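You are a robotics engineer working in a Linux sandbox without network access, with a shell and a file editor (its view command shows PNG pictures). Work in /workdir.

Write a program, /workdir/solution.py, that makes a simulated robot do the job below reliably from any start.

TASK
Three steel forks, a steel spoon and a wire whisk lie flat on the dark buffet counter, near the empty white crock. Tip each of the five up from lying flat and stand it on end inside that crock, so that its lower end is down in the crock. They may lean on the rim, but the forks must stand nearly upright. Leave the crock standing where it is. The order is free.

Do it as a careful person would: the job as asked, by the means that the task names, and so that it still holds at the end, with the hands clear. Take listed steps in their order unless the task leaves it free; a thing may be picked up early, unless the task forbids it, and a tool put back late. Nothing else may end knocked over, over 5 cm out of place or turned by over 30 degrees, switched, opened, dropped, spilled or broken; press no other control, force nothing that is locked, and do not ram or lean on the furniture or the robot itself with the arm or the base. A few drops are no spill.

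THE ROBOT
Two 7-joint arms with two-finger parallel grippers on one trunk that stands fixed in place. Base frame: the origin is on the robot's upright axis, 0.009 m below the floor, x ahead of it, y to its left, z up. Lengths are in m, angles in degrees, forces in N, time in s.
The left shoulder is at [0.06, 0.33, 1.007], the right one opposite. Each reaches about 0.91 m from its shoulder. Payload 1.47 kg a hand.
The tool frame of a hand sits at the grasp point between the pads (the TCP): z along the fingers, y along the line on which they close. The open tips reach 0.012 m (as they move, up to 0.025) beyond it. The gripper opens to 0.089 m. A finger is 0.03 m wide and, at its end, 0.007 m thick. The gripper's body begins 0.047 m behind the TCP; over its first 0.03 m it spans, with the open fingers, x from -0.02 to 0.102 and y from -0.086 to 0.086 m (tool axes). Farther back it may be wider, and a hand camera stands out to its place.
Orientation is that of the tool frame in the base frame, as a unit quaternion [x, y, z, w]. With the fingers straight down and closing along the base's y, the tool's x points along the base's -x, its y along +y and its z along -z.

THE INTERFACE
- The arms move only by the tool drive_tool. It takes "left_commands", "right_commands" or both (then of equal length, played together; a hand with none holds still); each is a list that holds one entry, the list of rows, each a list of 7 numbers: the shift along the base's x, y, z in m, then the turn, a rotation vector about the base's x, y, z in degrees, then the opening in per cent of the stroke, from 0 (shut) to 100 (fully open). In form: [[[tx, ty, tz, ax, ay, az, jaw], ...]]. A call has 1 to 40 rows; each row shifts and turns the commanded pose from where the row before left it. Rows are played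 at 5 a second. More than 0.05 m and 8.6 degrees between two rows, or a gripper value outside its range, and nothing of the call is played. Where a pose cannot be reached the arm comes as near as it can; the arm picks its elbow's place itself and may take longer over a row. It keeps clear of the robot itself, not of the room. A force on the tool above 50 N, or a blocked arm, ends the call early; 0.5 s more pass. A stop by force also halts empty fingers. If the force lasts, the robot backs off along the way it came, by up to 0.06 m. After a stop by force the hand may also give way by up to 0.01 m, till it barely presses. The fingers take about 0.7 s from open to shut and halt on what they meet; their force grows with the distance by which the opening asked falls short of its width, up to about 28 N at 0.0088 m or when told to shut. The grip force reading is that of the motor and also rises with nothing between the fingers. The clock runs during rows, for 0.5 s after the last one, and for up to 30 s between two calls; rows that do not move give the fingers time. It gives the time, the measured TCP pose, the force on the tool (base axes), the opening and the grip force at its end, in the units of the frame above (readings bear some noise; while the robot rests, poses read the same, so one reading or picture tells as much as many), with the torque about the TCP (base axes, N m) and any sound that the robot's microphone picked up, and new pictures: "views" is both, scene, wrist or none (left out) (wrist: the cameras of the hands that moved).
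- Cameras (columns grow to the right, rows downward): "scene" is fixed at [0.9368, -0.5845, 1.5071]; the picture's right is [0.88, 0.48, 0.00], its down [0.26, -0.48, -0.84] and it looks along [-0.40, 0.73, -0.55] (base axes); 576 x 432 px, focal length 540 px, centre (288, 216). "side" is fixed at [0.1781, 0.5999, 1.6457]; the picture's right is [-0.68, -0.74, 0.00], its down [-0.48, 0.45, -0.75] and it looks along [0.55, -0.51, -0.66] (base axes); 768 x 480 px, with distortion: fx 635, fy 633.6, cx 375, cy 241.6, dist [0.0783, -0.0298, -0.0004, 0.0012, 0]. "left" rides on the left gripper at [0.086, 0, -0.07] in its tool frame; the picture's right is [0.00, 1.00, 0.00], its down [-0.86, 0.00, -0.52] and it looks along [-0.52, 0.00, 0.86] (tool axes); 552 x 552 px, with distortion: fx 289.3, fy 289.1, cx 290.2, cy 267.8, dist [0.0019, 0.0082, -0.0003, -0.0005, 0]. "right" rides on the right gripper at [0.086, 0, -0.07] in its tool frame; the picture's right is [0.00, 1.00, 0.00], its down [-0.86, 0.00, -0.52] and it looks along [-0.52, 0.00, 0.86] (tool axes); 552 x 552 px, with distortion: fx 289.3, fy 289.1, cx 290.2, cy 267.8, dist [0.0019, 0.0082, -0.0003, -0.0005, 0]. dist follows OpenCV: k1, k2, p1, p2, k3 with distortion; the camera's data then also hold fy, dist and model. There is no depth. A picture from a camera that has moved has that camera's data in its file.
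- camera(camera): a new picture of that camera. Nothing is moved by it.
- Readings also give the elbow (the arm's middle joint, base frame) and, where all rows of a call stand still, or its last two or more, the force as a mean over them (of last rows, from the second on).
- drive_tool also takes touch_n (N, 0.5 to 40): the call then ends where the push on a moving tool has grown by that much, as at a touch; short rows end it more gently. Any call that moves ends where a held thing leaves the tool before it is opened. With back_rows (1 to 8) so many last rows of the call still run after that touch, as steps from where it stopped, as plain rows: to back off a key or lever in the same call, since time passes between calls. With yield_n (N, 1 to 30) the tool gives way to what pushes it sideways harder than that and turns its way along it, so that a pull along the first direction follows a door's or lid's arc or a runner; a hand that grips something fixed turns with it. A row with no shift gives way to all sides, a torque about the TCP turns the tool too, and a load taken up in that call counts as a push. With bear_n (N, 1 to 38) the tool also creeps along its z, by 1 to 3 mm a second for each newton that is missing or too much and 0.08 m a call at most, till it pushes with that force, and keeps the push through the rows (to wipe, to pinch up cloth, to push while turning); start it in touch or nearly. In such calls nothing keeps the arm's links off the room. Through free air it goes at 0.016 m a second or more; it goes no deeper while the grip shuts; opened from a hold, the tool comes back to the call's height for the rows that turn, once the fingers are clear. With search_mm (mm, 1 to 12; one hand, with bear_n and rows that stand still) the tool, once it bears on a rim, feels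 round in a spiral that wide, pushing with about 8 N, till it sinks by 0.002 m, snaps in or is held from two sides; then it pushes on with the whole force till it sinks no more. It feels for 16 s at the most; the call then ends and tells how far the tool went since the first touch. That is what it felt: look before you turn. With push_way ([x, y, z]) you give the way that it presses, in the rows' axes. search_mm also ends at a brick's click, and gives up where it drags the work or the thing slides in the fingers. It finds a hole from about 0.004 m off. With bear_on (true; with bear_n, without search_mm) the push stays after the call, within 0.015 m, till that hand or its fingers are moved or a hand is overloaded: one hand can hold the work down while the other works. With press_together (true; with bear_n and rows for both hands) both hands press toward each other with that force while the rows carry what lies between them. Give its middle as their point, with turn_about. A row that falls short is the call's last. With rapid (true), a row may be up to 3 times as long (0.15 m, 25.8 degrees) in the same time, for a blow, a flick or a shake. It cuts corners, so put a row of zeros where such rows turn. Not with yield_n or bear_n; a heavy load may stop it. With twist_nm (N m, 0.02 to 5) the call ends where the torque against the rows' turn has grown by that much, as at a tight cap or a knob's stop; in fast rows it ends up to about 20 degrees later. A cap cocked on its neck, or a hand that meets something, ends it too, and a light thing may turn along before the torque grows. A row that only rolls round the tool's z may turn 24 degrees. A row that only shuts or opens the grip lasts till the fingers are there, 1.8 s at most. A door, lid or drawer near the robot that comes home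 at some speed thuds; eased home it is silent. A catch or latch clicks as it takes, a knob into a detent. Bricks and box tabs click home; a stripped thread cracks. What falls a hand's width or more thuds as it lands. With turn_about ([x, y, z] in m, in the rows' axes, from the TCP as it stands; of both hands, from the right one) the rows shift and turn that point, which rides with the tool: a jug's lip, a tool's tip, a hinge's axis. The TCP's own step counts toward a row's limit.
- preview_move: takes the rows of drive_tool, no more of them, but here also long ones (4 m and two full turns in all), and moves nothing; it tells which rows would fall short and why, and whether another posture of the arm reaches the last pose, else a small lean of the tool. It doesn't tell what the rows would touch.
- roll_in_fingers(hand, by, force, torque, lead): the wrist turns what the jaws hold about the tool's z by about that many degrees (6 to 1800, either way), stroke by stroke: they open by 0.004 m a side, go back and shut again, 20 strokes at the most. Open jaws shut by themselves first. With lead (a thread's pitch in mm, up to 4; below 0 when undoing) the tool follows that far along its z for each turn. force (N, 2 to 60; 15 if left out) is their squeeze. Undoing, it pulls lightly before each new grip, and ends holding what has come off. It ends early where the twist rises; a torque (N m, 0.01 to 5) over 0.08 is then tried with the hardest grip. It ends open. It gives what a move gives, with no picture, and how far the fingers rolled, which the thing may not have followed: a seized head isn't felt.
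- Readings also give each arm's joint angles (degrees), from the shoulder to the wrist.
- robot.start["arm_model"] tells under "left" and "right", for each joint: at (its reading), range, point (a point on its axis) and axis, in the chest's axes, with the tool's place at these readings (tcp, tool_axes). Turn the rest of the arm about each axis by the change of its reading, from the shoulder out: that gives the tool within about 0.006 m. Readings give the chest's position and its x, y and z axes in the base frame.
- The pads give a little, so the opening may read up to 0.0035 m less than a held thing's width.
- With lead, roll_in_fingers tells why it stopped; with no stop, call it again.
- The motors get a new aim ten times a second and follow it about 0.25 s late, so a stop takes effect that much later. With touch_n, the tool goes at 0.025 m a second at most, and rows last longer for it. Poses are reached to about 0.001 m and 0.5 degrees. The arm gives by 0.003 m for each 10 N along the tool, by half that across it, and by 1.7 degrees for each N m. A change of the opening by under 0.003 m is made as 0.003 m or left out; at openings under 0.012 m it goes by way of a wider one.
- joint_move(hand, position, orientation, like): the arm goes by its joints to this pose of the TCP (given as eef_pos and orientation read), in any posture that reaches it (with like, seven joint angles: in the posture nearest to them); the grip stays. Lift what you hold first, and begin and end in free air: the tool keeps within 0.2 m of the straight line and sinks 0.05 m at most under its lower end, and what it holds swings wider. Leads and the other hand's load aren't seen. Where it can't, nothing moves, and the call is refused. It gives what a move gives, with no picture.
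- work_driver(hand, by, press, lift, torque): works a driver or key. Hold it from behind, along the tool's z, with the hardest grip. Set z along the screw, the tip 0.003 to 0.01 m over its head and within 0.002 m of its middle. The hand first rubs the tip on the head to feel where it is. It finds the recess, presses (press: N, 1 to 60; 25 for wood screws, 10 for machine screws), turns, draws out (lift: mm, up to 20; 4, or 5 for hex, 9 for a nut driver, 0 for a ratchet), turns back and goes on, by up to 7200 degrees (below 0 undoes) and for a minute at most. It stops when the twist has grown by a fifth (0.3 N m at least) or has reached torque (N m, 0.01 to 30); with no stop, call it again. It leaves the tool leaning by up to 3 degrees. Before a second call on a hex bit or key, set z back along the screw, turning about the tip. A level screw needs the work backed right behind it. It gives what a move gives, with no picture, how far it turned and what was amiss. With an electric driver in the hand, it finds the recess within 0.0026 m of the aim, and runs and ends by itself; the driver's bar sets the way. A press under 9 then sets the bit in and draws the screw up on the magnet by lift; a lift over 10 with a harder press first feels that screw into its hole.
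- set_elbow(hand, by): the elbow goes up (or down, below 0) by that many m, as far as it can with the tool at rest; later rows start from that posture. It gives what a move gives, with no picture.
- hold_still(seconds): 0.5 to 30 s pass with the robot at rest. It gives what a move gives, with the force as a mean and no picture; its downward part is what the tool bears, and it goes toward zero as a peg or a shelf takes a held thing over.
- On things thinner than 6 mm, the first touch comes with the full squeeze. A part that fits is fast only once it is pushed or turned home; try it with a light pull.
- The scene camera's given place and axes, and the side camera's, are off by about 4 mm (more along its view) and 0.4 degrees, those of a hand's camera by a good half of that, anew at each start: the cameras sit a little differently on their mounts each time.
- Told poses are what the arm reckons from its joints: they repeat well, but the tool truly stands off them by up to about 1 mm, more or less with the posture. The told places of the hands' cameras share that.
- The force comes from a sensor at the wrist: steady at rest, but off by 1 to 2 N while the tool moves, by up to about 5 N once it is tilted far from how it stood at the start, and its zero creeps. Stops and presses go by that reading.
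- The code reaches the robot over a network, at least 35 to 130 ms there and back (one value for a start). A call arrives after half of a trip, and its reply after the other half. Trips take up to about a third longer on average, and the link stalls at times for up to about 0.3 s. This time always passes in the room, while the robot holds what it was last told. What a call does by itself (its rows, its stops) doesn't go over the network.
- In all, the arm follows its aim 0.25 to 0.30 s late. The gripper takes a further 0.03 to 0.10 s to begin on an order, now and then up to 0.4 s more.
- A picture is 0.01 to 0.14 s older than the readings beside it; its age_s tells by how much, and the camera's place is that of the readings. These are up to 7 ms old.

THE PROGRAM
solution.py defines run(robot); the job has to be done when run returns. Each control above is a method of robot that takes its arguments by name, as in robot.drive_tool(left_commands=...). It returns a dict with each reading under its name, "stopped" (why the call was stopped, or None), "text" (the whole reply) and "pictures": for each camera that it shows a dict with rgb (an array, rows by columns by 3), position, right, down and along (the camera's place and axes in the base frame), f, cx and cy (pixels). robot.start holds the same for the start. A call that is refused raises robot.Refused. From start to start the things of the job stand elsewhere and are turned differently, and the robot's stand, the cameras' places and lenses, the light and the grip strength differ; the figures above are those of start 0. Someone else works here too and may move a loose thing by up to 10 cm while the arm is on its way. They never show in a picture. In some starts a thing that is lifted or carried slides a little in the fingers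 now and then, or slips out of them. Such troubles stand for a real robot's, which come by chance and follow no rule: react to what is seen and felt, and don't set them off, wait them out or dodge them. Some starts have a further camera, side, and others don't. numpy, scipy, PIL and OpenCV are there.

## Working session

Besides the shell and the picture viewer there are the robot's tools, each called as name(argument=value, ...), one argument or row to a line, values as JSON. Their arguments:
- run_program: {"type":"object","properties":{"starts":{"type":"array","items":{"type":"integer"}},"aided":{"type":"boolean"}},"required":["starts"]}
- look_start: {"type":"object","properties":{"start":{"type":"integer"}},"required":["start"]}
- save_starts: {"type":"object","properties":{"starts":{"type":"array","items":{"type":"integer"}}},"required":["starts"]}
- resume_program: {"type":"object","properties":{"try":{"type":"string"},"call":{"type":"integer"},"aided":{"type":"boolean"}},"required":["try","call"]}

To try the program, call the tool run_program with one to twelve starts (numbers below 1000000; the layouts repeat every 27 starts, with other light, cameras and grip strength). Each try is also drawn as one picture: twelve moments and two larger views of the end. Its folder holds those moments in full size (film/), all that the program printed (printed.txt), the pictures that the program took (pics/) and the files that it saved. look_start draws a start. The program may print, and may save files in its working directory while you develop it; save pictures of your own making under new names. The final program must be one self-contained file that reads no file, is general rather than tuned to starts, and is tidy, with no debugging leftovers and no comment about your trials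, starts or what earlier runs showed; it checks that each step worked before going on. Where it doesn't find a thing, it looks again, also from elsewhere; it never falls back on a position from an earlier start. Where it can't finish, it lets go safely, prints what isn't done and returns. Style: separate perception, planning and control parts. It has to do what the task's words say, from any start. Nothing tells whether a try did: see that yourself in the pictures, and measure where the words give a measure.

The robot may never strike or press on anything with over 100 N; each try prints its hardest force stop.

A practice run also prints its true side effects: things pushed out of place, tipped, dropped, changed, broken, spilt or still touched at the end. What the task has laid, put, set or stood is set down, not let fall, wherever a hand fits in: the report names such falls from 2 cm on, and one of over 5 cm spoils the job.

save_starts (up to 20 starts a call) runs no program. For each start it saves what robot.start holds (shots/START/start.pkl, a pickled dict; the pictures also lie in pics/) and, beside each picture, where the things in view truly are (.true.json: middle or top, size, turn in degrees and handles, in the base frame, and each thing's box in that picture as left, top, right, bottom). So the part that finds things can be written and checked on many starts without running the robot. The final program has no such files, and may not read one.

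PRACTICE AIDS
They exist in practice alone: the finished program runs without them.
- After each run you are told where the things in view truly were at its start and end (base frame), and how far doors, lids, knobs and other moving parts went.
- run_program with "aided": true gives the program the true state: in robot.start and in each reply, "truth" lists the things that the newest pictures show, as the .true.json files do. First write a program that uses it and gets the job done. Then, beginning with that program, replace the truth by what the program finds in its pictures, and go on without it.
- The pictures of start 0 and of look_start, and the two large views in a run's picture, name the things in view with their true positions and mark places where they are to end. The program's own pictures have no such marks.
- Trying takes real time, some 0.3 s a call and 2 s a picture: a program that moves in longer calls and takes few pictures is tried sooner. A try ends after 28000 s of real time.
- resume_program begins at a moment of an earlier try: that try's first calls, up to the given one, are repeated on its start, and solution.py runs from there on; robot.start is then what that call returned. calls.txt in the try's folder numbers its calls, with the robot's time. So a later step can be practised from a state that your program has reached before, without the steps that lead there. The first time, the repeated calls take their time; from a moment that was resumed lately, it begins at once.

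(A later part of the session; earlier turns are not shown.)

```bash
cd /workdir && cat src/e_kin.py src/f_plan.py
```

```text
# ======================================================================================
# Planning
# ======================================================================================

class Kinematics:
    """Forward and inverse kinematics of one arm, for many postures at once (radians)."""

    def __init__(self, start, side):
        model = start["arm_model"][side]
        chest, axes = np.array(start["chest position"]), np.array(start["chest axes"])
        self.at = np.radians(model["at"])
        low, high = np.array(model["range"]).T
        self.low = np.radians(np.maximum(low + 10, [-180, -180, -180, 30, -115, -52, -180]))
        self.high = np.radians(np.minimum(high - 10, [180, 180, 180, 180, 115, 180, 180]))
        self.points = chest + np.array(model["point"]) @ axes
        self.axes = np.array(model["axis"]) @ axes
        self.axes /= np.linalg.norm(self.axes, axis=1, keepdims=True)
        self.tcp = chest + np.array(model["tcp"]) @ axes
        self.tool = Rot.from_matrix((np.array(model["tool_axes"]) @ axes).T).as_matrix()
        self.shoulder = self.points[0]
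        self.cross = np.array([np.cross(np.eye(3), a) for a in self.axes])

    def forward(self, q):
        """TCP places, tool axes, joint places and joint axes for the postures q (n x 7)."""
        turn, shift = np.tile(np.eye(3), (len(q), 1, 1)), np.zeros((len(q), 3))
        points, axes = [], []
        for point, axis, k, angle in zip(self.points, self.axes, self.cross, (q - self.at).T):
            points.append(turn @ point + shift)
            axes.append(turn @ axis)
            angle = angle[:, None, None]
            turn = turn @ (np.eye(3) + np.sin(angle) * k + (1 - np.cos(angle)) * (k @ k))
            shift = points[-1] - turn @ point
        return turn @ self.tcp + shift, turn @ self.tool, np.stack(points, 1), np.stack(axes, 1)

    def tools(self, q):
        return [Pose(*tool) for tool in zip(*self.forward(np.array(q))[:2])]

    def forearms(self, q):
        """For each posture: the arm from the elbow to the wrist, as rows of x, y, z and radius."""
        return [np.column_stack([np.linspace(joints[3], joints[5], 5), [0.065] * 5]) for joints in self.forward(q)[2]]

    def descend(self, q, place, turn, steps, relax=0.0, lever=0.25):
        """Damped least squares toward a pose; relax draws the elbow up, lever weighs the turn."""
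        for step in range(steps + 1):
            tcp, tool, points, axes = self.forward(q)
            twist = Rot.from_matrix(turn @ tool.transpose(0, 2, 1)).as_rotvec()
            error = np.hstack([place - tcp, lever * twist])
            if step == steps:
                return q, np.linalg.norm(error, axis=1)
            jac = np.concatenate([np.cross(axes, tcp[:, None] - points), lever * axes], 2)
            wish = -relax * (step < steps - 6) * self.strain_slope(q)
            rest = error - np.einsum("nji,nj->ni", jac, wish)
            normal = jac.transpose(0, 2, 1) @ jac + 2e-4 * np.eye(6)
            change = wish + (jac @ np.linalg.solve(normal, rest[..., None]))[..., 0]
            change /= np.maximum(1, np.abs(change).max(1, keepdims=True) / 0.4)
            q = np.clip(q + change, self.low, self.high)

    EASE = np.array([0.0, 0.0, 0.6, 0.0, 0.25, 0.0, 0.0])

    def overshoot(self, q):
        return q - np.clip(q, self.low + 0.3, self.high - 0.3)

    def strain(self, q):
        return (self.EASE * q**2 + 4 * self.overshoot(q)**2).sum(-1)

    def strain_slope(self, q):
        return self.EASE * q + 4 * self.overshoot(q)

    def postures(self, place, turn):
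        """Postures that reach the pose, the easiest first."""
        d = place - self.shoulder
        heading = np.arctan2(d[1], d[0]) * np.sign(self.axes[0][2])
        seeds = np.array([[heading, 0.3, 0, 1.8, q5, 0.5, q7] for q5 in (-1, 0, 1) for q7 in (-2.2, 0, 2.2)])
        q, error = self.descend(seeds, place, turn, 40, 0.3)
        q = q[error < 5e-4]
        return q[np.argsort(self.strain(q))]


def hand_balls(opening):
    """The gripper as rows of x, y, z and radius in the tool's axes."""
    pad, tip = opening / 2, 0.025 - 1.6 * opening ** 2
    balls = [(0.09, 0, -0.08, 0.026), (0.06, 0, -0.115, 0.02), (-0.043, 0, -0.098, 0.023)]
    balls += [(0, 0, z, 0.042) for z in (-0.11, -0.15, -0.19, -0.23, -0.27)]
    for side in (-1, 1):
        balls += [(x, side * (pad + 0.004), tip - 0.004, 0.004) for x in (-0.011, 0, 0.011)]
        balls += [(x, side * (pad + 0.006), z, 0.006) for x in (-0.009, 0.009) for z in (0.006, -0.01)]
        balls += [(0, side * (pad + 0.016), -0.03, 0.016), (0, side * (0.035 + pad / 2), -0.055, 0.02),
                  (0, side * 0.02, -0.075, 0.034)]
    return np.array(balls)


def utensil_balls(utensil):
    """The utensil as rows of x, y, z and radius."""
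    if utensil.shape is WHISK:
        x = WHISK.stations(24)
        return np.column_stack([utensil.at(x), WHISK.half_width(x)])
    points = utensil.pose(outline(utensil.shape, 20)[0])
    return np.column_stack([points, np.full(len(points), 0.0015)])


def carried(balls, pose):
    return np.column_stack([pose(balls[:, :3]), balls[:, 3]])


# The buffet's other things may stand anywhere in these boxes: their low and high corners,
# reckoned from the crock into the counter, to the left and up.
SURROUNDINGS = np.array([[(0.125, -1, 0.1), (1, 1, 1)],  # cereal dispensers
                         [(-0.65, 0.4, -1), (1, 1, 0.34)],  # milk jug, fruit bowl and chafing dish
                         [(0, -1, -1), (1, -0.16, 0.2)],  # toaster
                         [(-0.29, -1, -1), (-0.03, -0.21, 0.03)],  # bread board
                         [(-0.17, -1, -1), (-0.05, -0.25, 0.1)]])  # loaves


@dataclass
class Scene:
    """What is known of the room."""
    counter: Pose
    crock: np.ndarray
    lying: list
    standing: list
    idle_hand: np.ndarray

    def gap(self, balls, lying=True, give=0.0):
        """The least gap between these balls and the things of the scene; utensils may give a little."""
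        centres, radii = balls[:, :3], balls[:, 3]
        x, y, z = (centres - self.crock).T
        beside = np.maximum(np.hypot(x, y) - CROCK_RADIUS - 0.004, CROCK_BORE - np.hypot(x, y))
        gaps = [np.hypot(beside.clip(0), (z - CROCK_HEIGHT).clip(0))]
        others = np.vstack([self.idle_hand] + [utensil_balls(u) for u in self.standing + self.lying * lying])
        gaps.append((cdist(centres, others[:, :3]) - others[:, 3]).min(1) + give)
        return (np.min(gaps + [z] * lying, 0) - radii).min()

    def room(self, balls):
        """How far these balls keep out of the surroundings; below zero if they reach in."""
        places = ((balls[:, :3] - self.crock) @ self.counter.turn)[:, None]
        return (np.maximum(SURROUNDINGS[:, 0] - places, places - SURROUNDINGS[:, 1]).max(2) - balls[:, 3:]).min()


@dataclass
class Grasp:
    tool: Pose  # where the fingers shut
    held: Utensil  # in the tool's axes
    station: float  # where along the utensil the fingers hold it
    opening: float
    grounded: bool = False  # the fingertips shut along the counter
    posture: np.ndarray = None  # with the tool at HOVER above its pose

    @property
    def foot(self):
        return self.held.shape.foot

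    @property
    def width(self):
        return min(self.opening, 2 * self.held.shape.half_width(self.station))

    @property
    def by_wires(self):
        return self.held.shape is WHISK and self.station > 0

    @property
    def slack(self):
        """How much wider the fingers open to let go in the crock."""
        return 0.048 if self.by_wires else 0.007

    def balls(self):
        return np.vstack([hand_balls(self.width), utensil_balls(self.held)])


@dataclass
class Step:
    action: str  # "stand", "shift" or "slide"
    utensil: Utensil
    grasp: Grasp
    laid: Grasp = None  # the same grasp where the utensil is left on the counter


@dataclass
class Insertion:
    way_in: list  # tool poses from above the rim to the crock's floor
    way_over: list  # from there toward the rim
    way_out: list
    standing: Utensil  # as it comes to rest
    posture: np.ndarray  # at the first pose
    cost: float


HOVER = 0.06
SAME_POSTURE = 2.0  # no joint differs by more between postures with the wrist wound the same way
FINGER_CORNER = np.array([-0.015, 0.0, 0.024])
BRINK = -0.045  # the station of a fork or spoon that is laid on the counter's edge
# Where on the rim each kind leans, by choice: bearings from the far side toward the left.
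RESTS = {SPOON: (-45, -65, -25, 60, -110, 180), WHISK: (45, 65, 20, 0, -45),
         FORK: (125, -125, 180, 137, -137, 170, -170, 112, -112, 155, -155, -97, 97, -85, 85)}
# How far from there its foot is set, and through what share of its lean the fingers guide it.
RUNS = {SPOON: 0.027, WHISK: 0.031, FORK: 0.023}
GUIDED = {SPOON: (0.75, 0.55), WHISK: (0.87, 0.72, 0.55), FORK: (0.75, 0.55)}


class Planner:
    """Chooses grasps, places in the crock and ways between them that one arm can do."""

    def __init__(self, kinematics, scene):
        self.arm, self.scene = kinematics, scene
        self.random, self.variety = np.random.default_rng(0), 0.0
        self.blocked = []  # how the held utensil was to stand where it did not get down

    @property
    def outward(self):
        return heading_of(self.scene.crock - self.arm.shoulder)

    def ranked(self, choices):
        """Orders pairs of cost and choice; with some variety a choice that failed is not repeated."""
        return [choice for _, choice in sorted(choices, key=lambda c: c[0] + self.variety * self.random.random())]

    def posture_for(self, poses, near, within=np.inf):
        """A posture for the first pose from which the arm can follow the others, or None."""
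        first = self.arm.postures(poses[0].place, poses[0].turn)
        roomy = np.array([self.scene.room(forearm) for forearm in self.arm.forearms(first)]) > 0
        elbow_up = np.abs(first[:, 2]) < 0.6 + 0.25 * self.variety
        first = first[roomy & elbow_up & (np.abs(first - near).max(1) < within)]
        q, cost = first, self.arm.strain(first) + 0.1 * ((first - near) ** 2).sum(1)
        for pose in poses[1:] if len(first) else []:
            after, error = self.arm.descend(q, pose.place, pose.turn, 15)
            q, cost = after, cost + np.where(error < 5e-4, self.arm.strain(after) / len(poses), np.inf)
        return first[cost.argmin()] if np.isfinite(cost).any() else None

    def tip_grasps(self, utensil, ways, tilts, stations, height=0.0):
        """The fingertips go down to that height on both sides of the utensil; first choices first."""
        for way, tilt, skew, station in itertools.product(ways, tilts, (0, -15, 15, -30, 30), stations):
            heading = heading_of(utensil.pose.turn[:, 0]) + way
            spot = utensil.pose([station, 0, height + abs(FINGER_CORNER[0] * np.sin(np.radians(tilt)))])
            square, tool = (Pose(spot - FINGER_CORNER[2] * turn[:, 2], turn)
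                            for turn in (tool_turn(heading, tilt), tool_turn(heading + skew, tilt)))
            opening = 2 * utensil.shape.half_width(station) + 0.021 + abs(skew) / 2000
            cost = abs(wrap(heading - self.outward)) / 120 + tilts.index(tilt) / 3 + abs(skew) / 8
            yield (cost + 2 * stations.index(station),
                   Grasp(tool, Utensil(utensil.shape, square.inverse() @ utensil.pose), station, opening, not height))

    def round_grasps(self, whisk, ways, cants, stations):
        """The fingers come down round the whisk, and may lean to either side of it; first choices first."""
        axis = whisk.pose.turn[:, 0]
        for way, tilt, cant, station in itertools.product(ways, range(-20, 31, 10), cants, stations):
            heading = heading_of(axis) + way
            turn = spin(axis, cant) @ tool_turn(heading, tilt)
            tool = Pose(whisk.at(station) - 0.008 * turn[:, 2], turn)
            opening = 2 * WHISK.half_width(station + 0.015) + 0.02
            balls = carried(hand_balls(opening), tool)
            tool = tool.moved(max(0, whisk.pose.place[2] - (balls[:, 2] - balls[:, 3]).min()) * UP)
            cost = abs(wrap(heading - self.outward)) / 90 + abs(tilt) / 20 + (cant / 10) ** 2 + stations.index(station)
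            yield cost + 1.3, Grasp(tool, Utensil(WHISK, tool.inverse() @ whisk.pose), station, opening)

    def lifting_grasps(self, utensil):
        """Grasps to carry the utensil lying: on the whisk's handle, or where flatware rises from the counter."""
        if utensil.shape is WHISK:
            return self.round_grasps(utensil, (0, 180), range(-45, 46, 15), (-0.05, -0.08, -0.115))
        stations = (0.018, HEAD, -0.002) if utensil.shape.turned_over else (-0.002, 0.018)
        return self.tip_grasps(utensil, (0, 180), (0, 20, 35, 50, -20), () if utensil.shape.on_edge else stations)

    def pressing_grasps(self, utensil):
        """The shut fingers press on a fork or spoon with the edge of their tips."""
        for (rank, station), veer, tilt in itertools.product(enumerate((-0.06, -0.025, HEAD)), range(-90, 91, 30), (10, 30, 50)):
            spot, turn = utensil.pose(utensil.shape.spine(station) * [1, 1, 0]), tool_turn(self.outward + veer, tilt)
            tool = Pose(spot - turn @ FINGER_CORNER, turn)
            if self.scene.counter.inverse()(spot)[0] > 0.015:
                yield rank + abs(veer) / 60 + tilt / 30, Grasp(tool, Utensil(utensil.shape, tool.inverse() @ utensil.pose), station, 0.0)

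    def handle_grasps(self, utensil):
        """The pads take the whole end of a handle that stands out over the counter's edge."""
        station = utensil.shape.x[0] + 0.011
        for tilt in (45, 38, 30):
            turn = tool_turn(heading_of(utensil.pose.turn[:, 0]), tilt)
            tool = Pose(utensil.pose([station, 0, -0.01]) - turn @ FINGER_CORNER, turn)
            yield -tilt / 10, Grasp(tool, Utensil(utensil.shape, tool.inverse() @ utensil.pose), station, 0.036)

    def whisk_grasps(self, whisk):
        """The fingers slant onto the top of the handle from over the wires, or take the cone of wires."""
        yield from self.tip_grasps(whisk, (180,), (38, 32), (-0.036,), 0.009)
        yield from self.round_grasps(whisk, (0,), range(-16, 17, 8), (0.04, 0.07))

    def around(self, utensil):
        """The scene with every other utensil as an obstacle, even close to the counter."""
        others = [u for u in self.scene.standing + self.scene.lying if u is not utensil]
        return replace(self.scene, lying=[], standing=others)

    def roomy(self, balls, utensil=None, margin=0.01):
        """Whether these balls keep that margin from everything but the counter and that utensil."""
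        return min(self.around(utensil).gap(balls, False), self.scene.room(balls)) > margin

    def doable(self, choices, utensil, near):
        """Those of the grasps that the open hand can come down to, the best first."""
        def intrusion(grasp):
            return max(0, 0.005 - self.scene.room(carried(hand_balls(grasp.opening), grasp.tool)))

        others = self.around(utensil)
        for grasp in self.ranked((cost + intrusion(grasp) / 0.005, grasp) for cost, grasp in choices):
            poses = [grasp.tool.moved(HOVER * UP), grasp.tool]
            above, down = (carried(hand_balls(grasp.opening), pose) for pose in poses)
            if min(others.room(above) + 0.005, others.gap(above, False), others.gap(down, False)) > 0.001:
                grasp.posture = self.posture_for(poses, near)
                if grasp.posture is not None:
                    yield grasp

    def overhangs(self, utensil):
        """Whether the handle lies flat and stands out far enough for the fingers to pass the counter's edge."""
        end, brink = self.scene.counter.inverse()(utensil.at(np.array([utensil.shape.x[0], BRINK])))[:, 0]
        return end < -0.028 and brink - end > 0.03 and not utensil.shape.on_edge

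    def end_grasp(self, utensil, near, pose=None):
        """The best grasp to stand the utensil in the crock with, as it lies or from that pose; or None."""
        laid = Utensil(utensil.shape, pose or utensil.pose)
        if laid.shape is not WHISK and not self.overhangs(laid):
            return None
        choices = self.whisk_grasps(laid) if laid.shape is WHISK else self.handle_grasps(laid)
        plans = ((self.insertion(grasp, grasp.posture), grasp) for grasp in self.doable(choices, utensil, near))
        found = list(itertools.islice((pair for pair in plans if pair[0]), 1 if laid.shape is WHISK else 3))
        return min(found, key=lambda pair: pair[0].cost)[1] if found else None

    def brink_poses(self, utensil):
        """Places for a fork or spoon with its handle out over the counter's edge."""
        counter = self.scene.counter
        for left, swing in itertools.product(np.arange(-0.18, 0.31, 0.02), (0, -15, 15)):
            turn = spin(UP, swing) @ counter.turn
            pose = Pose(counter([0, left, 0]) - BRINK * turn[:, 0], turn)
            yield np.linalg.norm(pose.place - utensil.pose.place) / 0.05 + abs(left) / 0.15 + abs(swing) / 15, pose

    def lengthwise_poses(self, whisk):
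        """Places for the whisk at which it points toward the arm or away from it."""
        counter = self.scene.counter
        for inland, left, swing in itertools.product((0.13, 0.16), (0.14, 0.18, 0.22, 0.26), (0, 25, -25, 180, 155, -155)):
            pose = Pose(counter([inland, left, 0]), spin(UP, swing) @ counter.turn)
            yield np.linalg.norm(pose.place - whisk.pose.place) / 0.05 + abs(whisk.pose.twist_to(pose)[2]) / 40, pose

    def handier_poses(self, utensil):
        """Places on the counter that are nearer to the arm than where the utensil lies."""
        reach = np.linalg.norm(utensil.pose.place - self.arm.shoulder)
        for inland, left in itertools.product((0.005, 0.045), np.arange(-0.15, 0.28, 0.03)):
            place = self.scene.counter([utensil.shape.x[-1] + inland, left, 0])
            if np.linalg.norm(place - self.arm.shoulder) < reach - 0.03:
                yield np.linalg.norm(place - self.arm.shoulder) / 0.03, Pose(place, utensil.pose.turn)

    def standing_step(self, utensil, near):
        """Takes the utensil from where it lies into the crock, if that can be done."""
        grasp = self.end_grasp(utensil, near)
        return grasp and Step("stand", utensil, grasp)

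    def shifting_step(self, utensil, near):
        """Lays the utensil where its end is easier to take, if that can be done."""
        grasps = list(itertools.islice(self.doable(self.lifting_grasps(utensil), utensil, near), 6))
        ready = self.lengthwise_poses(utensil) if utensil.shape is WHISK else self.brink_poses(utensil)
        for choices, final in ((ready, True), (self.handier_poses(utensil), False)):
            for pose in self.ranked(choices):
                if not self.roomy(utensil_balls(Utensil(utensil.shape, pose)), utensil, 0.02):
                    continue
                for grasp in grasps:
                    laid = replace(grasp, tool=pose @ grasp.held.pose.inverse())
                    if any(self.doable([(0, laid)], utensil, grasp.posture)):
                        if not final or self.end_grasp(utensil, laid.posture, pose):
                            return Step("shift", utensil, grasp, laid)
                        break
        return None

    def sliding_step(self, utensil, near):
        """Presses a fork or spoon that is hard to lift flat, and slides it toward the open counter."""
        if not self.variety and any(self.doable(self.lifting_grasps(utensil), utensil, near)):
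            return None
        counter, others = self.scene.counter, self.around(utensil)
        least = min(0.003, others.gap(utensil_balls(utensil), False) - 0.001)
        ways = level(heading_of(counter([0.1, 0.05, 0]) - utensil.pose.place) + np.array([0, 35, -35, 70, -70, 105, -105]))
        for grasp in self.doable(self.pressing_grasps(utensil), utensil, near):
            for shift in np.vstack([0.06 * ways, 0.02 * ways]):
                swept = np.vstack([carried(grasp.balls(), grasp.tool.moved(part)) for part in np.linspace(0, shift, 7)])
                laid = replace(grasp, tool=grasp.tool.moved(shift))
                if (counter.inverse()(utensil.pose.place + shift)[0] > 0.04 and others.gap(swept, False) > least
                        and any(self.doable([(0, laid)], utensil, grasp.posture))):
                    return Step("slide", utensil, grasp, laid)
        return None

    def next_step(self, near):
        """A step for the kind of utensil that is due, or one that makes room for it; or None."""
        lying = self.ranked((WANTED.index(u.shape) * 5 - self.overhangs(u), u) for u in self.scene.lying)
        due = [u for u in lying if u.shape == lying[0].shape]
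        inland = [u for u in lying if u.shape is not WHISK and not self.overhangs(u)]
        for plan, utensils in self.ranked([(0, (self.standing_step, due)), (4, (self.shifting_step, due + inland)),
                                           (5, (self.sliding_step, inland)), (9, (self.standing_step, lying)),
                                           (10, (self.shifting_step, lying))]):
            for utensil in dict.fromkeys(utensils):
                step = plan(utensil, near)
                if step:
                    return step
        return None

    @staticmethod
    def upright(grasp, foot, heading, toward=0.0, lean=0.0):
        """The tool's pose with the utensil on that foot, leaning that way, and the fingers on that heading."""
        low, high = grasp.held.at(grasp.foot), grasp.held.at(-grasp.foot)
        turn = Rot.align_vectors([UP, level(heading)], [unit(high - low), UP], [1e4, 1])[0].as_matrix()
        turn = spin(level(toward + 90), lean) @ turn
        return Pose(foot - turn @ low, turn)

    def resting_lean(self, grasp, foot, heading, toward):
        """How far the utensil leans that way until it touches the crock's wall."""
        balls = carried(utensil_balls(grasp.held), self.upright(grasp, np.zeros(3), heading))
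        leans = np.arange(0, 40, 0.25)
        x, y, z = (balls[:, :3] @ spin(level(toward + 90), -leans) + foot - self.scene.crock).T
        touching = (np.hypot(x, y) + balls[:, 3:] > CROCK_BORE) & (z < CROCK_HEIGHT + 0.004)
        return leans[touching.any(0).argmax()]

    def stances(self, grasp):
        """Ways for the held utensil to stand: its foot, the fingers' heading, the way it leans, the
        share of that lean through which the fingers guide it, and how far others may have to give."""
        shape = grasp.held.shape
        taken = [other.at(other.shape.foot) for other in self.scene.standing + self.blocked]
        face = heading_of((self.upright(grasp, np.zeros(3), 0) @ grasp.held.pose).turn[:, 2])
        for (rank, bearing), heading in itertools.product(enumerate(RESTS[shape]), range(-50, 51, 10)):
            askew = 0 if grasp.by_wires else wrap(2 * (heading + face - bearing)) / 2
            toward = self.outward + bearing + askew * (shape != SPOON)  # only the spoon rolls on its foot
            foot = self.at_crock(*CROCK_BORE * level(bearing)[:2], CROCK_FLOOR)
            foot = foot - (RUNS[shape] + 0.007 * abs(np.tan(np.radians(toward - self.outward - bearing)))) * level(toward)
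            crowding = sum(max(0, 0.02 - np.linalg.norm((foot - other)[:2])) for other in taken)
            for guided, give in itertools.product(GUIDED[shape], (0, 0.004, 0.008)):
                cost = rank + abs(askew) / 20 + abs(heading) / 30 + 3 * (1 - guided) + (give + crowding) / 0.0005
                if abs(askew) <= 40:
                    yield cost, (cost, foot, self.outward + heading, toward, guided, give)

    def insertion(self, grasp, near, within=np.inf):
        """The best way to stand the held utensil in a free place in the crock, or None."""
        def clear(balls, poses, margin):
            swept = np.vstack([carried(balls, pose) for pose in poses])
            return min(self.scene.gap(swept, False, give), self.scene.room(swept)) > margin

        out_of_reach = set()
        for cost, foot, heading, toward, guided, give in self.ranked(self.stances(grasp)):
            lean = self.resting_lean(grasp, foot, heading, toward)
            way_over = [self.upright(grasp, foot, heading, toward, share * guided * lean) for share in (0.3, 0.65, 1)]
            back = way_over[-1].moved(-0.06 * way_over[-1].turn[:, 2])
            way_out = [back, back.moved(0.04 * UP - 0.04 * level(self.outward))]
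            if not (clear(utensil_balls(grasp.held), way_over, 0.001)
                    and clear(hand_balls(grasp.width + grasp.slack), way_over[-1:] + way_out, 0.003)):
                continue
            for tilt_back in (0, 8, 16):
                way_in = [self.upright(grasp, foot + (CROCK_HEIGHT + 0.01) * UP, heading, self.outward, -tilt_back),
                          self.upright(grasp, foot + 0.06 * UP, heading), way_over[0].moved(0.012 * UP), way_over[0]]
                if (*foot, heading, tilt_back) not in out_of_reach and clear(grasp.balls(), way_in, 0.002):
                    posture = self.posture_for(way_in + way_over[-1:] + way_out, near, within)
                    if posture is not None:
                        self.dbg = np.round([heading_of(foot + 0.02 * level(toward) - self.scene.crock) - self.outward, heading - self.outward, lean, 100 * guided, tilt_back, 1e3 * give]).astype(int).tolist()
                        rest = self.upright(grasp, foot, heading, toward, lean) @ grasp.held.pose
                        return Insertion(way_in, way_over[1:], way_out, Utensil(grasp.held.shape, rest), posture, cost)
                    out_of_reach.add((*foot, heading, tilt_back))
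        return None

    def at_crock(self, ahead, left, up):
        return self.scene.crock + spin(UP, self.outward) @ [ahead, left, up]

    def tipping_poses(self, grasp, heading):
        """Poses with the held utensil on end just over the counter, near where it lay.

        It leans away from the counter's edge, so that it would not topple to the floor.
        """
        ahead, left, _ = (grasp.tool(grasp.held.pose.place) - self.scene.crock) @ spin(UP, self.outward)
        if grasp.by_wires:  # the counter bears the handle meanwhile, or it would turn in the fingers
            feet = [self.at_crock(ahead - back, side, 0.007) for side in (left, 0.16) for back in (0.02, 0.06, -0.02, 0.1)]
            return [self.upright(grasp, foot, heading, heading, lean) for lean in (15, 30) for foot in feet]
        inland = heading_of(self.scene.counter.turn[:, 0])
        choices = itertools.product((0.03, 0.075), (-0.11, -0.15), (np.clip(left, -0.08, 0.15), -0.08),
                                    ((50, 20), (-60, 20), (0, 0)), (0, -25, 25))
        return [self.upright(grasp, self.at_crock(ahead, side, up), heading + veer, inland + aside * np.sign(side + 0.045), lean)
                for up, ahead, side, (aside, lean), veer in choices]

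    def peering_poses(self, left):
        """Poses from which the hand's camera looks over the rim into the crock."""
        return [Pose(self.at_crock(ahead, left, up), tool_turn(self.outward - 200 * left, tilt))
                for ahead in (-0.14, -0.18) for up in (0.22, 0.27) for tilt in (55, 45)]

    def sweep(self, postures, balls):
        """For each posture: the middle of the hand's load on the plan, and its lowest height."""
        centres = np.array([tool(balls[:, :3]) for tool in self.arm.tools(postures)])
        return np.column_stack([centres[..., :2].mean(1), (centres[..., 2] - balls[:, 3]).min(1)])

    def passable(self, way, balls):
        """Whether the load and the forearm keep clear all the way, or as clear as at its ends."""
        def gaps(postures):
            for tool, forearm in zip(self.arm.tools(postures), self.arm.forearms(postures)):
                moving = np.vstack([carried(balls, tool), forearm])
                yield self.scene.gap(moving), self.scene.room(moving)

        margins = np.min([(0.015, 0.015), *gaps(way[[0, -1]])], 0) - 0.003
        return all((pair > margins).all() for pair in gaps(way))

    def routes(self, start, goal, balls):
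        """Ways, as rows of postures, that lead to the goal without touching anything.

        The joints turn evenly while the middle of the hand's load goes straight and its lowest
        point changes height evenly; where that is blocked the way bulges up, aside or toward the robot.
        """
        straight = np.linspace(*self.sweep([start, goal], balls), 25)
        bulges = itertools.product((0, -0.05, -0.1, -0.16), (0, 0.06, -0.06, 0.12, -0.12), (0, 0.03, 0.08, 0.15))
        for bulge in sorted(bulges, key=np.linalg.norm):
            way = np.linspace(start, goal, len(straight))
            wanted = straight + np.outer(np.sin(np.linspace(0, np.pi, len(way))), spin(UP, self.outward) @ bulge)
            for _ in range(3):
                tcp, turn = self.arm.forward(way)[:2]
                way[1:-1] = self.arm.descend(way, tcp + wanted - self.sweep(way, balls), turn, 4, lever=0.05)[0][1:-1]
            if self.passable(way, balls):
                yield way

    def stops(self, way, balls):
        """As few postures of the way as keep to it when the joints turn evenly from one to the next."""
        wanted = self.sweep(way, balls)
        for count in range(len(way), 1, -1):
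            leg = np.linspace(way[0], way[count - 1], count)
            if (np.abs(self.sweep(leg, balls) - wanted[:count]) < [0.1, 0.1, 0.02]).all() and self.passable(leg, balls):
                break
        return [leg[-1]] + (self.stops(way[count - 1:], balls) if count < len(way) else [])
```

```bash
cd /workdir && cat src/g_act.py
```

```text
# ======================================================================================
# Control
# ======================================================================================

class Trouble(Exception):
    """A step did not work."""


class Arm:
    STROKE = 0.0887

    def __init__(self, robot, side):
        self.robot, self.side, self.reply, self.jaw = robot, side, robot.start, 100.0
        self.kinematics = Kinematics(robot.start, side)
        self.camera_rise = 0.0  # makes heights that are seen agree with those that are felt

    @property
    def tool(self):
        return Pose(np.array(self.reply[f"{self.side}_eef_pos"]),
                    Rot.from_quat(self.reply[f"{self.side}_orientation"]).as_matrix())

    @property
    def posture(self):
        return np.radians(self.reply[f"{self.side}_joint angles"])

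    @property
    def width(self):
        return self.reply[f"{self.side}_grip_width"]

    @property
    def holding(self):
        return self.jaw == 0 and self.width > 0.002

    def play(self, rows, **options):
        """Plays the rows; gives the reason if they were stopped."""
        for first in range(0, len(rows), 40):
            chunk = np.array(rows[first:first + 40], float).tolist()
            self.reply = self.robot.drive_tool(**{f"{self.side}_commands": [chunk]}, **options)
            if self.reply["stopped"]:
                break
        return self.reply["stopped"]

    def drive(self, poses, step=0.015, **options):
        """Goes straight from pose to pose; gives the reason if it does not get there."""
        rows = []
        for start, end in zip([self.tool] + poses, poses):
            shift, twist = end.place - start.place, start.twist_to(end)
            count = int(max(np.linalg.norm(shift) / step, np.linalg.norm(twist) / 5)) + 1
            rows += [[*shift / count, *twist / count, self.jaw]] * count
        return self.play(rows, **options) or self.shortfall(poses[-1].place)

    def shortfall(self, place):
        return "the arm fell short" if np.linalg.norm(self.tool.place - place) > 0.01 else None

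    def set_opening(self, opening, settle=0, **options):
        before, self.jaw = self.jaw, min(100.0, 100 * opening / self.STROKE)
        self.play([[0] * 6 + [jaw] for jaw in [before] * settle + [self.jaw] * 3], **options)

    def glide(self, way):
        """Takes the tool along the way, easing in and out; gives False, unmoved, if the arm would fall short."""
        poses = [self.tool] + self.kinematics.tools(way[1:])
        lengths = np.cumsum([0] + [np.linalg.norm([*(b.place - a.place) / 0.035, *a.twist_to(b) / 8]) + 1e-6
                                   for a, b in zip(poses, poses[1:])])
        speeds = np.convolve(np.ones(int(lengths[-1]) + 1), np.ones(4))
        marks = np.append(0, np.cumsum(speeds)) / speeds.sum() * lengths[-1] * (1 - 1e-9)
        places = interp1d(lengths, [pose.place for pose in poses], axis=0)(marks)
        turns = Slerp(lengths, Rot.from_matrix([pose.turn for pose in poses]))(marks)

        def rows(kept):
            twists = (turns[kept[1:]] * turns[kept[:-1]].inv()).as_rotvec(degrees=True)
            return np.column_stack([np.diff(places[kept], axis=0), twists, np.full(len(twists), self.jaw)]).tolist()

        sketch = rows(np.linspace(0, len(marks) - 1, min(len(marks), 41)).round().astype(int))
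        if f"{self.side} hand would fall short" in self.robot.preview_move(**{f"{self.side}_commands": [sketch]}):
            return False
        stopped = self.play(rows(np.arange(len(marks)))) or self.shortfall(places[-1])
        if stopped:
            raise Trouble(stopped)
        return True

    def swing(self, postures):
        """Goes by the joints from posture to posture; gives False if one of them is refused."""
        for posture, tool in zip(postures, self.kinematics.tools(postures)):
            try:
                self.reply = self.robot.joint_move(hand=self.side, position=tool.place.tolist(),
                                                   orientation=Rot.from_matrix(tool.turn).as_quat().tolist(),
                                                   like=np.degrees(posture).tolist())
            except self.robot.Refused:
                return False
            if self.reply["stopped"]:
                raise Trouble(self.reply["stopped"])
        return True

    def lookout(self, inward):
        """A pose high before the shoulder, clear of the counter, looking that far inward."""
        shoulder = self.kinematics.shoulder
        return Pose(shoulder + [0.39, 0, 0.27], tool_turn(-np.sign(shoulder[1]) * inward, 45))

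    def swing_to(self, pose):
        """Goes to a pose well clear of everything, in an easy posture."""
        postures = self.kinematics.postures(pose.place, pose.turn)
        if not any(self.swing([posture]) for posture in postures):
            raise Trouble(f"the {self.side} arm does not reach its lookout")

    def view(self):
        self.play([[0] * 6 + [self.jaw]], views="wrist")
        view = View(self.reply["pictures"][self.side], self.tool, self.width)
        view.origin[2] += self.camera_rise
        return view


class Job:
    """Stands the utensils in the crock with one arm, while the other one watches from the side."""

    def __init__(self, robot):
        self.robot = robot
        self.arms = [Arm(robot, "left"), Arm(robot, "right")]
        self.arm = self.watcher = self.scene = self.planner = None
        self.sighting = None  # where the watching hand's camera sees the crock
        self.inside = []  # the latest views into the crock
        self.touched = False  # the counter's height has been felt

    def look_around(self):
        """Finds the crock from afar; gives its place and the views of both hands."""
        views = [View(self.robot.start["pictures"]["scene"])]
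        for inward in (20, -15, 50):
            for arm in self.arms:
                arm.swing_to(arm.lookout(inward))
                views.append(arm.view())
            crock = find_crock(views)
            if crock is not None:
                return crock, views[-2:]
        raise Trouble("the crock was not found")

    def take_up_stations(self):
        crock, views = self.look_around()
        self.arm, self.watcher = sorted(self.arms, key=lambda arm: np.linalg.norm(arm.kinematics.shoulder - crock))
        ahead = heading_of(crock)
        side = np.sign(self.watcher.kinematics.shoulder[1])
        self.watcher.swing_to(Pose(crock + spin(UP, ahead) @ [-0.33, side * 0.4, 0.42], tool_turn(ahead - side * 55, 65)))
        rough_edge = find_counter(views, crock) or Pose(crock - 0.25 * level(ahead), spin(UP, ahead))
        self.scene = Scene(rough_edge, crock, [], [], carried(hand_balls(Arm.STROKE) + [0, 0, 0, 0.04], self.watcher.tool))
        self.planner = Planner(self.arm.kinematics, self.scene)
        self.sighting, _ = fit_crock([self.watcher.view()], crock, 0.01)

    def travel(self, poses, grasp=None, like=None):
        """Goes through free air to the first of these poses that it finds a way to.

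        Gliding is gentler to a load; going by the joints also brings the elbow back into place.
        """
        arm, planner = self.arm, self.planner
        balls = hand_balls(arm.width) if grasp is None else grasp.balls()
        poses = [pose for pose in poses if planner.roomy(carried(balls, pose))] or poses[:1]
        for gliding, pose in itertools.product((like is not None, like is None), poses):
            goal = planner.posture_for([pose], *((arm.posture,) if like is None else (like, SAME_POSTURE)))
            ways = [] if goal is None else planner.routes(arm.posture, goal, balls)
            for way in itertools.islice(ways, 4 if gliding else 1):
                if arm.glide(way) if gliding else arm.swing(planner.stops(way, balls)):
                    return
        raise Trouble("no free way was found for the arm")

    def withdraw(self):
        """Takes the hand up and back from the counter, and the arm into an easy posture."""
        tool, lookout = self.arm.tool, self.arm.lookout(0)
        try:
            self.travel([lookout])
        except Trouble:
            self.arm.drive([tool.moved(0.04 * UP - 0.04 * tool.turn[:, 2]), Pose(lookout.place, tool.turn)], 0.03)
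            self.arm.swing_to(lookout)

    def check_crock(self, watched):
        """Follows the crock if the watching hand sees it moved; gives whether it stands where it was."""
        shift = crock_shift(watched, self.sighting)
        for place in [self.sighting, self.scene.crock, *(u.pose.place for u in self.scene.standing),
                      *(view.origin for view in self.inside)]:
            place += shift
        self.crock_dbg = np.round(shift * 1e3, 1)
        return not shift.any()

    def look_over(self, inland, shift, tilt):
        """Views of the counter from a row of places that far in from its edge, shifted to the left."""
        self.arm.set_opening(Arm.STROKE)
        counter, views = self.scene.counter, []
        for left in (0.26, 0.12, -0.02, -0.16):
            self.travel([Pose(counter([inland + farther, left + shift, 0.22]), tool_turn(heading, tilt))
                         for farther in (0, 0.04, -0.04, 0.08)
                         for heading in (heading_of(counter.turn[:, 0]), self.planner.outward)])
            views.append(self.arm.view())
        self.check_crock(self.watcher.view())
        return views

    def map_scene(self, views):
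        """Finds the crock and the counter's edge closely, and looks into the empty crock."""
        self.scene.crock, _ = fit_crock(views, self.scene.crock, 0.01)
        counter = find_counter(views, self.scene.crock)
        if counter is None:
            raise Trouble("the counter's edge was not found")
        self.scene.counter = counter
        self.look_inside()

    def survey(self, shift):
        """Finds what lies on the counter; looks farther back and into the crock for what is unaccounted for."""
        scene, views = self.scene, self.look_over(-0.07, shift, 46)
        if not (self.touched or scene.standing):
            self.map_scene(views)
        scene.lying = find_utensils(views, scene, self.missing())
        if len(scene.lying) < len(self.missing()):
            scene.lying = find_utensils(self.look_over(0.04, shift, 52), scene, self.missing())
        if len(scene.lying + scene.standing) > len(WANTED):  # one of them did not stay in the crock
            scene.standing = [utensil for utensil in scene.standing if utensil.score > 0]
        if WHISK in self.missing() and all(utensil.shape is not WHISK for utensil in scene.lying):
            self.look_inside()
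            whisk = find_standing_whisk(self.inside, scene.crock)
            if whisk:
                scene.standing = [utensil for utensil in scene.standing if utensil.shape is not WHISK] + [whisk]

    def missing(self):
        """The kinds of the utensils that have not been seen standing in the crock."""
        done = Counter(utensil.shape for utensil in self.scene.standing if utensil.score > 0) if self.scene else {}
        return list((Counter(WANTED) - Counter(done)).elements())

    def correct_heights(self, rise):
        """Moves all that has been seen up or down to where the counter was felt."""
        self.touched, self.arm.camera_rise = True, rise
        for place in [self.scene.crock, self.scene.counter.place, *(u.pose.place for u in self.scene.lying),
                      *(view.origin for view in self.inside)]:
            place[2] += rise

    def aim(self, utensil, grasp):
        """Brings the open fingers close over the utensil and corrects the grasp by a last look."""
        hover = grasp.tool.moved(HOVER * UP)
        wide = utensil.shape is WHISK and self.planner.roomy(carried(hand_balls(Arm.STROKE), hover), utensil, 0.002)
        self.arm.set_opening(Arm.STROKE if wide else grasp.opening)  # wide fingers hide less of the whisk
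        self.travel([hover], like=grasp.posture)
        if utensil.shape is not WHISK and self.arm.drive([grasp.tool.moved(0.03 * UP)], touch_n=5):
            raise Trouble("something is in the way of the fingers")
        seen = fit_utensil(utensil, [self.arm.view()], LYING)
        self.aimed = seen.score
        if seen.score < 0.5 or np.linalg.norm(seen.pose.place - utensil.pose.place) > 0.02:
            self.scene.lying.remove(utensil)
            raise Trouble(f"the {utensil.shape.name} is no longer where it was")
        if wide:
            self.arm.set_opening(grasp.opening)
        seen.pose.place[2] = utensil.pose.place[2]
        grasp.tool = seen.pose @ utensil.pose.inverse() @ grasp.tool
        utensil.pose = seen.pose

    def pinch(self, grasp):
        """Feels for the counter on both sides of the utensil and shuts the fingers along it."""
        over = grasp.tool.moved(0.7 * (self.arm.tool.place - grasp.tool.place) * UP)
        touch = (self.arm.drive([over, grasp.tool.moved(0.009 * UP)], 0.003, touch_n=3)
                 or self.arm.drive([grasp.tool.moved(-0.02 * UP)], 0.001, touch_n=1.5))
        above = self.arm.tool.place[2] - grasp.tool.place[2]
        if not touch or above > (0.005 if self.touched else 0.01):
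            raise Trouble("the fingers did not come down on the counter")
        if not self.touched:
            self.correct_heights(above)
        self.arm.set_opening(0, settle=3, bear_n=2)

    def clasp(self, grasp):
        """Lowers the fingers round the whisk or a handle's free end, and shuts them."""
        over = grasp.tool.moved(0.9 * (self.arm.tool.place - grasp.tool.place) * UP)
        if self.arm.drive([over, grasp.tool], touch_n=3):
            if self.arm.tool.place[2] > grasp.tool.place[2] + 0.006:
                raise Trouble("the fingers came down on something")
            self.arm.drive([self.arm.tool.moved(0.003 * UP)])
        self.arm.set_opening(0)

    def pick(self, utensil, grasp):
        try:
            self.aim(utensil, grasp)
            (self.pinch if grasp.grounded else self.clasp)(grasp)
            grasp.tool = self.arm.tool
            self.arm.drive([grasp.tool.moved(0.004 * UP)], 0.002)
            if not self.arm.holding or self.arm.width > grasp.width + 0.02:
                self.arm.set_opening(grasp.opening)
                raise Trouble(f"the fingers missed the {utensil.shape.name}")
        except Trouble:
            self.arm.drive([self.arm.tool.moved(0.04 * UP)])
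            raise
        self.scene.lying.remove(utensil)
        if not grasp.by_wires and self.arm.drive([grasp.tool.moved(0.03 * UP)], 0.008):
            raise Trouble(f"the {utensil.shape.name} did not come up with the fingers")

    def lay(self, grasp):
        """Lays the held utensil on the counter, with the tool at the grasp's pose."""
        self.travel([grasp.tool.moved(0.03 * UP)], grasp, grasp.posture)
        self.arm.drive([grasp.tool], 0.004, touch_n=2.5)
        laid = grasp.tool @ grasp.held.pose
        place = np.append(laid.place[:2], self.scene.crock[2])
        self.scene.lying.append(Utensil(grasp.held.shape, Pose(place, spin(UP, heading_of(laid.turn[:, 0]))), 1.0))
        self.arm.set_opening(grasp.opening)
        self.arm.drive([grasp.tool.moved(HOVER * UP)])

    def shift(self, utensil, grasp, laid):
        """Moves the utensil to another place on the counter."""
        self.pick(utensil, grasp)
        laid.tool.place[2] = grasp.tool.place[2]
        self.lay(laid)

    def slide(self, grasp, laid):
        """Comes down on a fork or spoon with shut fingers and draws it along under a light push."""
        self.arm.set_opening(0)
        self.travel([grasp.tool.moved(HOVER * UP)], like=grasp.posture)
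        if not self.arm.drive([grasp.tool.moved(0.028 * UP)], touch_n=4):
            self.arm.drive([grasp.tool.moved(-0.01 * UP)], 0.002, touch_n=2.5)
            self.arm.drive([self.arm.tool.moved(laid.tool.place - grasp.tool.place)], 0.004, bear_n=3, push_way=[0, 0, -1])
        self.arm.drive([self.arm.tool.moved(HOVER * UP)])

    def inspect(self, grasp):
        """Checks the hold and the crock's place; gives whether both are still as they were."""
        watched = self.watcher.view()
        steady = self.check_crock(watched)
        if grasp.by_wires:
            before, tool = grasp.held, self.arm.tool
            seen = fit_hanging_whisk(Utensil(WHISK, tool @ before.pose), [self.arm.view(), watched], grasp.station)
            if np.linalg.norm(seen.at(grasp.foot) - tool(before.at(grasp.foot))) > 0.008 and seen.score > 0.35:
                grasp.held, steady = Utensil(WHISK, tool.inverse() @ seen.pose, seen.score), False
        if not self.arm.holding:
            raise Trouble(f"the {grasp.held.shape.name} slipped out of the fingers")
        return steady

    def plan_insertion(self, grasp, within=np.inf):
        plan = self.planner.insertion(grasp, self.arm.posture, within)
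        if plan is None:
            raise Trouble("no free place was found in the crock")
        return plan

    def lower(self, plan):
        """Sets the utensil on the crock's floor and leans it over; backs out and gives False if blocked."""
        lowest = plan.way_in[-1]
        if not self.arm.drive(plan.way_in[1:-1], 0.005, touch_n=2):
            self.arm.drive([lowest.moved(-0.012 * UP)], 0.001, touch_n=1.5)
        self.higher = higher = self.arm.tool.place[2] - lowest.place[2] + 0.0015
        if self.arm.holding and higher < 0.018:
            self.arm.drive([self.arm.tool.moved(0.0015 * UP)])
            self.arm.drive([pose.moved(higher * UP) for pose in plan.way_over], 0.002, touch_n=1.2)
            self.arm.drive([self.arm.tool.moved(-0.006 * UP)], 0.0007, touch_n=1.0)  # a foot that drops may skid
            return True
        passed = [pose for pose in plan.way_in[1:] if pose.place[2] > self.arm.tool.place[2]]
        self.arm.drive(passed[::-1] + plan.way_in[:1], 0.01)
        return False

    def insert(self, grasp, plan):
        """Lowers the upright utensil into the crock, elsewhere if it is blocked; gives how it should stand."""
        self.planner.blocked = []
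        for attempt in range(6):
            self.travel(plan.way_in[:1], grasp, plan.posture)
            if self.inspect(grasp) or attempt >= 2:
                if self.lower(plan):
                    self.arm.set_opening(self.arm.width + grasp.slack)
                    self.arm.drive(plan.way_out, 0.01)
                if not self.arm.holding:
                    return plan.standing
                self.planner.blocked.append(plan.standing)
            plan = self.plan_insertion(grasp, SAME_POSTURE)
        raise Trouble("the way into the crock is blocked")

    def stand(self, utensil, grasp):
        """Takes the utensil by its end, tips it up and stands it in the crock."""
        self.pick(utensil, grasp)
        plan = self.plan_insertion(grasp)
        self.travel(self.planner.tipping_poses(grasp, heading_of(plan.way_in[0].turn[:, 2])), grasp, plan.posture)
        tipped, posture = self.arm.tool, self.arm.posture
        try:
            self.confirm(self.insert(grasp, plan))
        finally:
            if self.arm.holding:
                self.travel([tipped], grasp, posture)

    def look_inside(self):
        self.arm.set_opening(Arm.STROKE)
        views = []
        for left in (0.07, -0.07):
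            self.travel(self.planner.peering_poses(left))
            views.append(self.arm.view())
        self.inside = views

    def confirm(self, expected):
        """Looks from two sides whether the utensil stands in the crock as it was meant to."""
        self.scene.standing.append(expected)
        earlier = self.inside
        self.look_inside()
        if expected.shape is WHISK:
            seen = find_standing_whisk(self.inside, self.scene.crock)
        else:
            seen = find_standing_flatware(expected, self.inside, earlier)
        self.stood = seen and (round(seen.score, 2), np.round(1e3 * (seen.at(0.0) - expected.at(0.0))))
        if seen is None:
            raise Trouble(f"the {expected.shape.name} is not seen standing where it was set")
        self.scene.standing[-1] = seen

    def advance(self):
        """Does the next step; if it fails with the utensil in hand, lays that back where it was."""
        step = self.planner.next_step(self.arm.posture)
        if step is None:
            raise Trouble("nothing that is left can be taken")
        try:
            if step.action == "stand":
                self.stand(step.utensil, step.grasp)
            elif step.action == "shift":
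                self.shift(step.utensil, step.grasp, step.laid)
            else:
                self.slide(step.grasp, step.laid)
        finally:
            if self.arm.holding:
                self.lay(step.grasp)
        return step

    def let_go(self):
        """Sets a held thing down on whatever is under it."""
        if self.arm.holding:
            self.arm.drive([self.arm.tool.moved(-0.3 * UP)], 0.005, touch_n=2)
            self.arm.set_opening(self.arm.width + 0.02)

    def work(self):
        self.take_up_stations()
        failures, unsure = 0, True
        for _ in range(50):
            if not self.missing() or failures > 6:
                break
            repeats = max(0, failures - 1)
            try:
                self.let_go()
                if repeats:
                    self.withdraw()
                if failures or unsure:
                    self.survey((0.0, -0.07, 0.03)[repeats % 3])
                self.planner.variety = 2 * repeats
                step = self.advance()
                failures, unsure = 0, step.action == "slide" or (step.action == "shift" and step.utensil.score < 0.7)
            except (Trouble, self.robot.Refused) as trouble:
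                print(f"Looking again: {trouble}")
                failures += 1
        self.let_go()
        self.withdraw()


def run(robot):
    job = Job(robot)
    try:
        job.work()
    except (Trouble, robot.Refused) as trouble:
        print(f"Stopped: {trouble}")
    for shape in job.missing():
        print(f"Not done: a {shape.name} is not known to stand in the crock")
    if not job.missing():
        print("All five stand in the crock")
```

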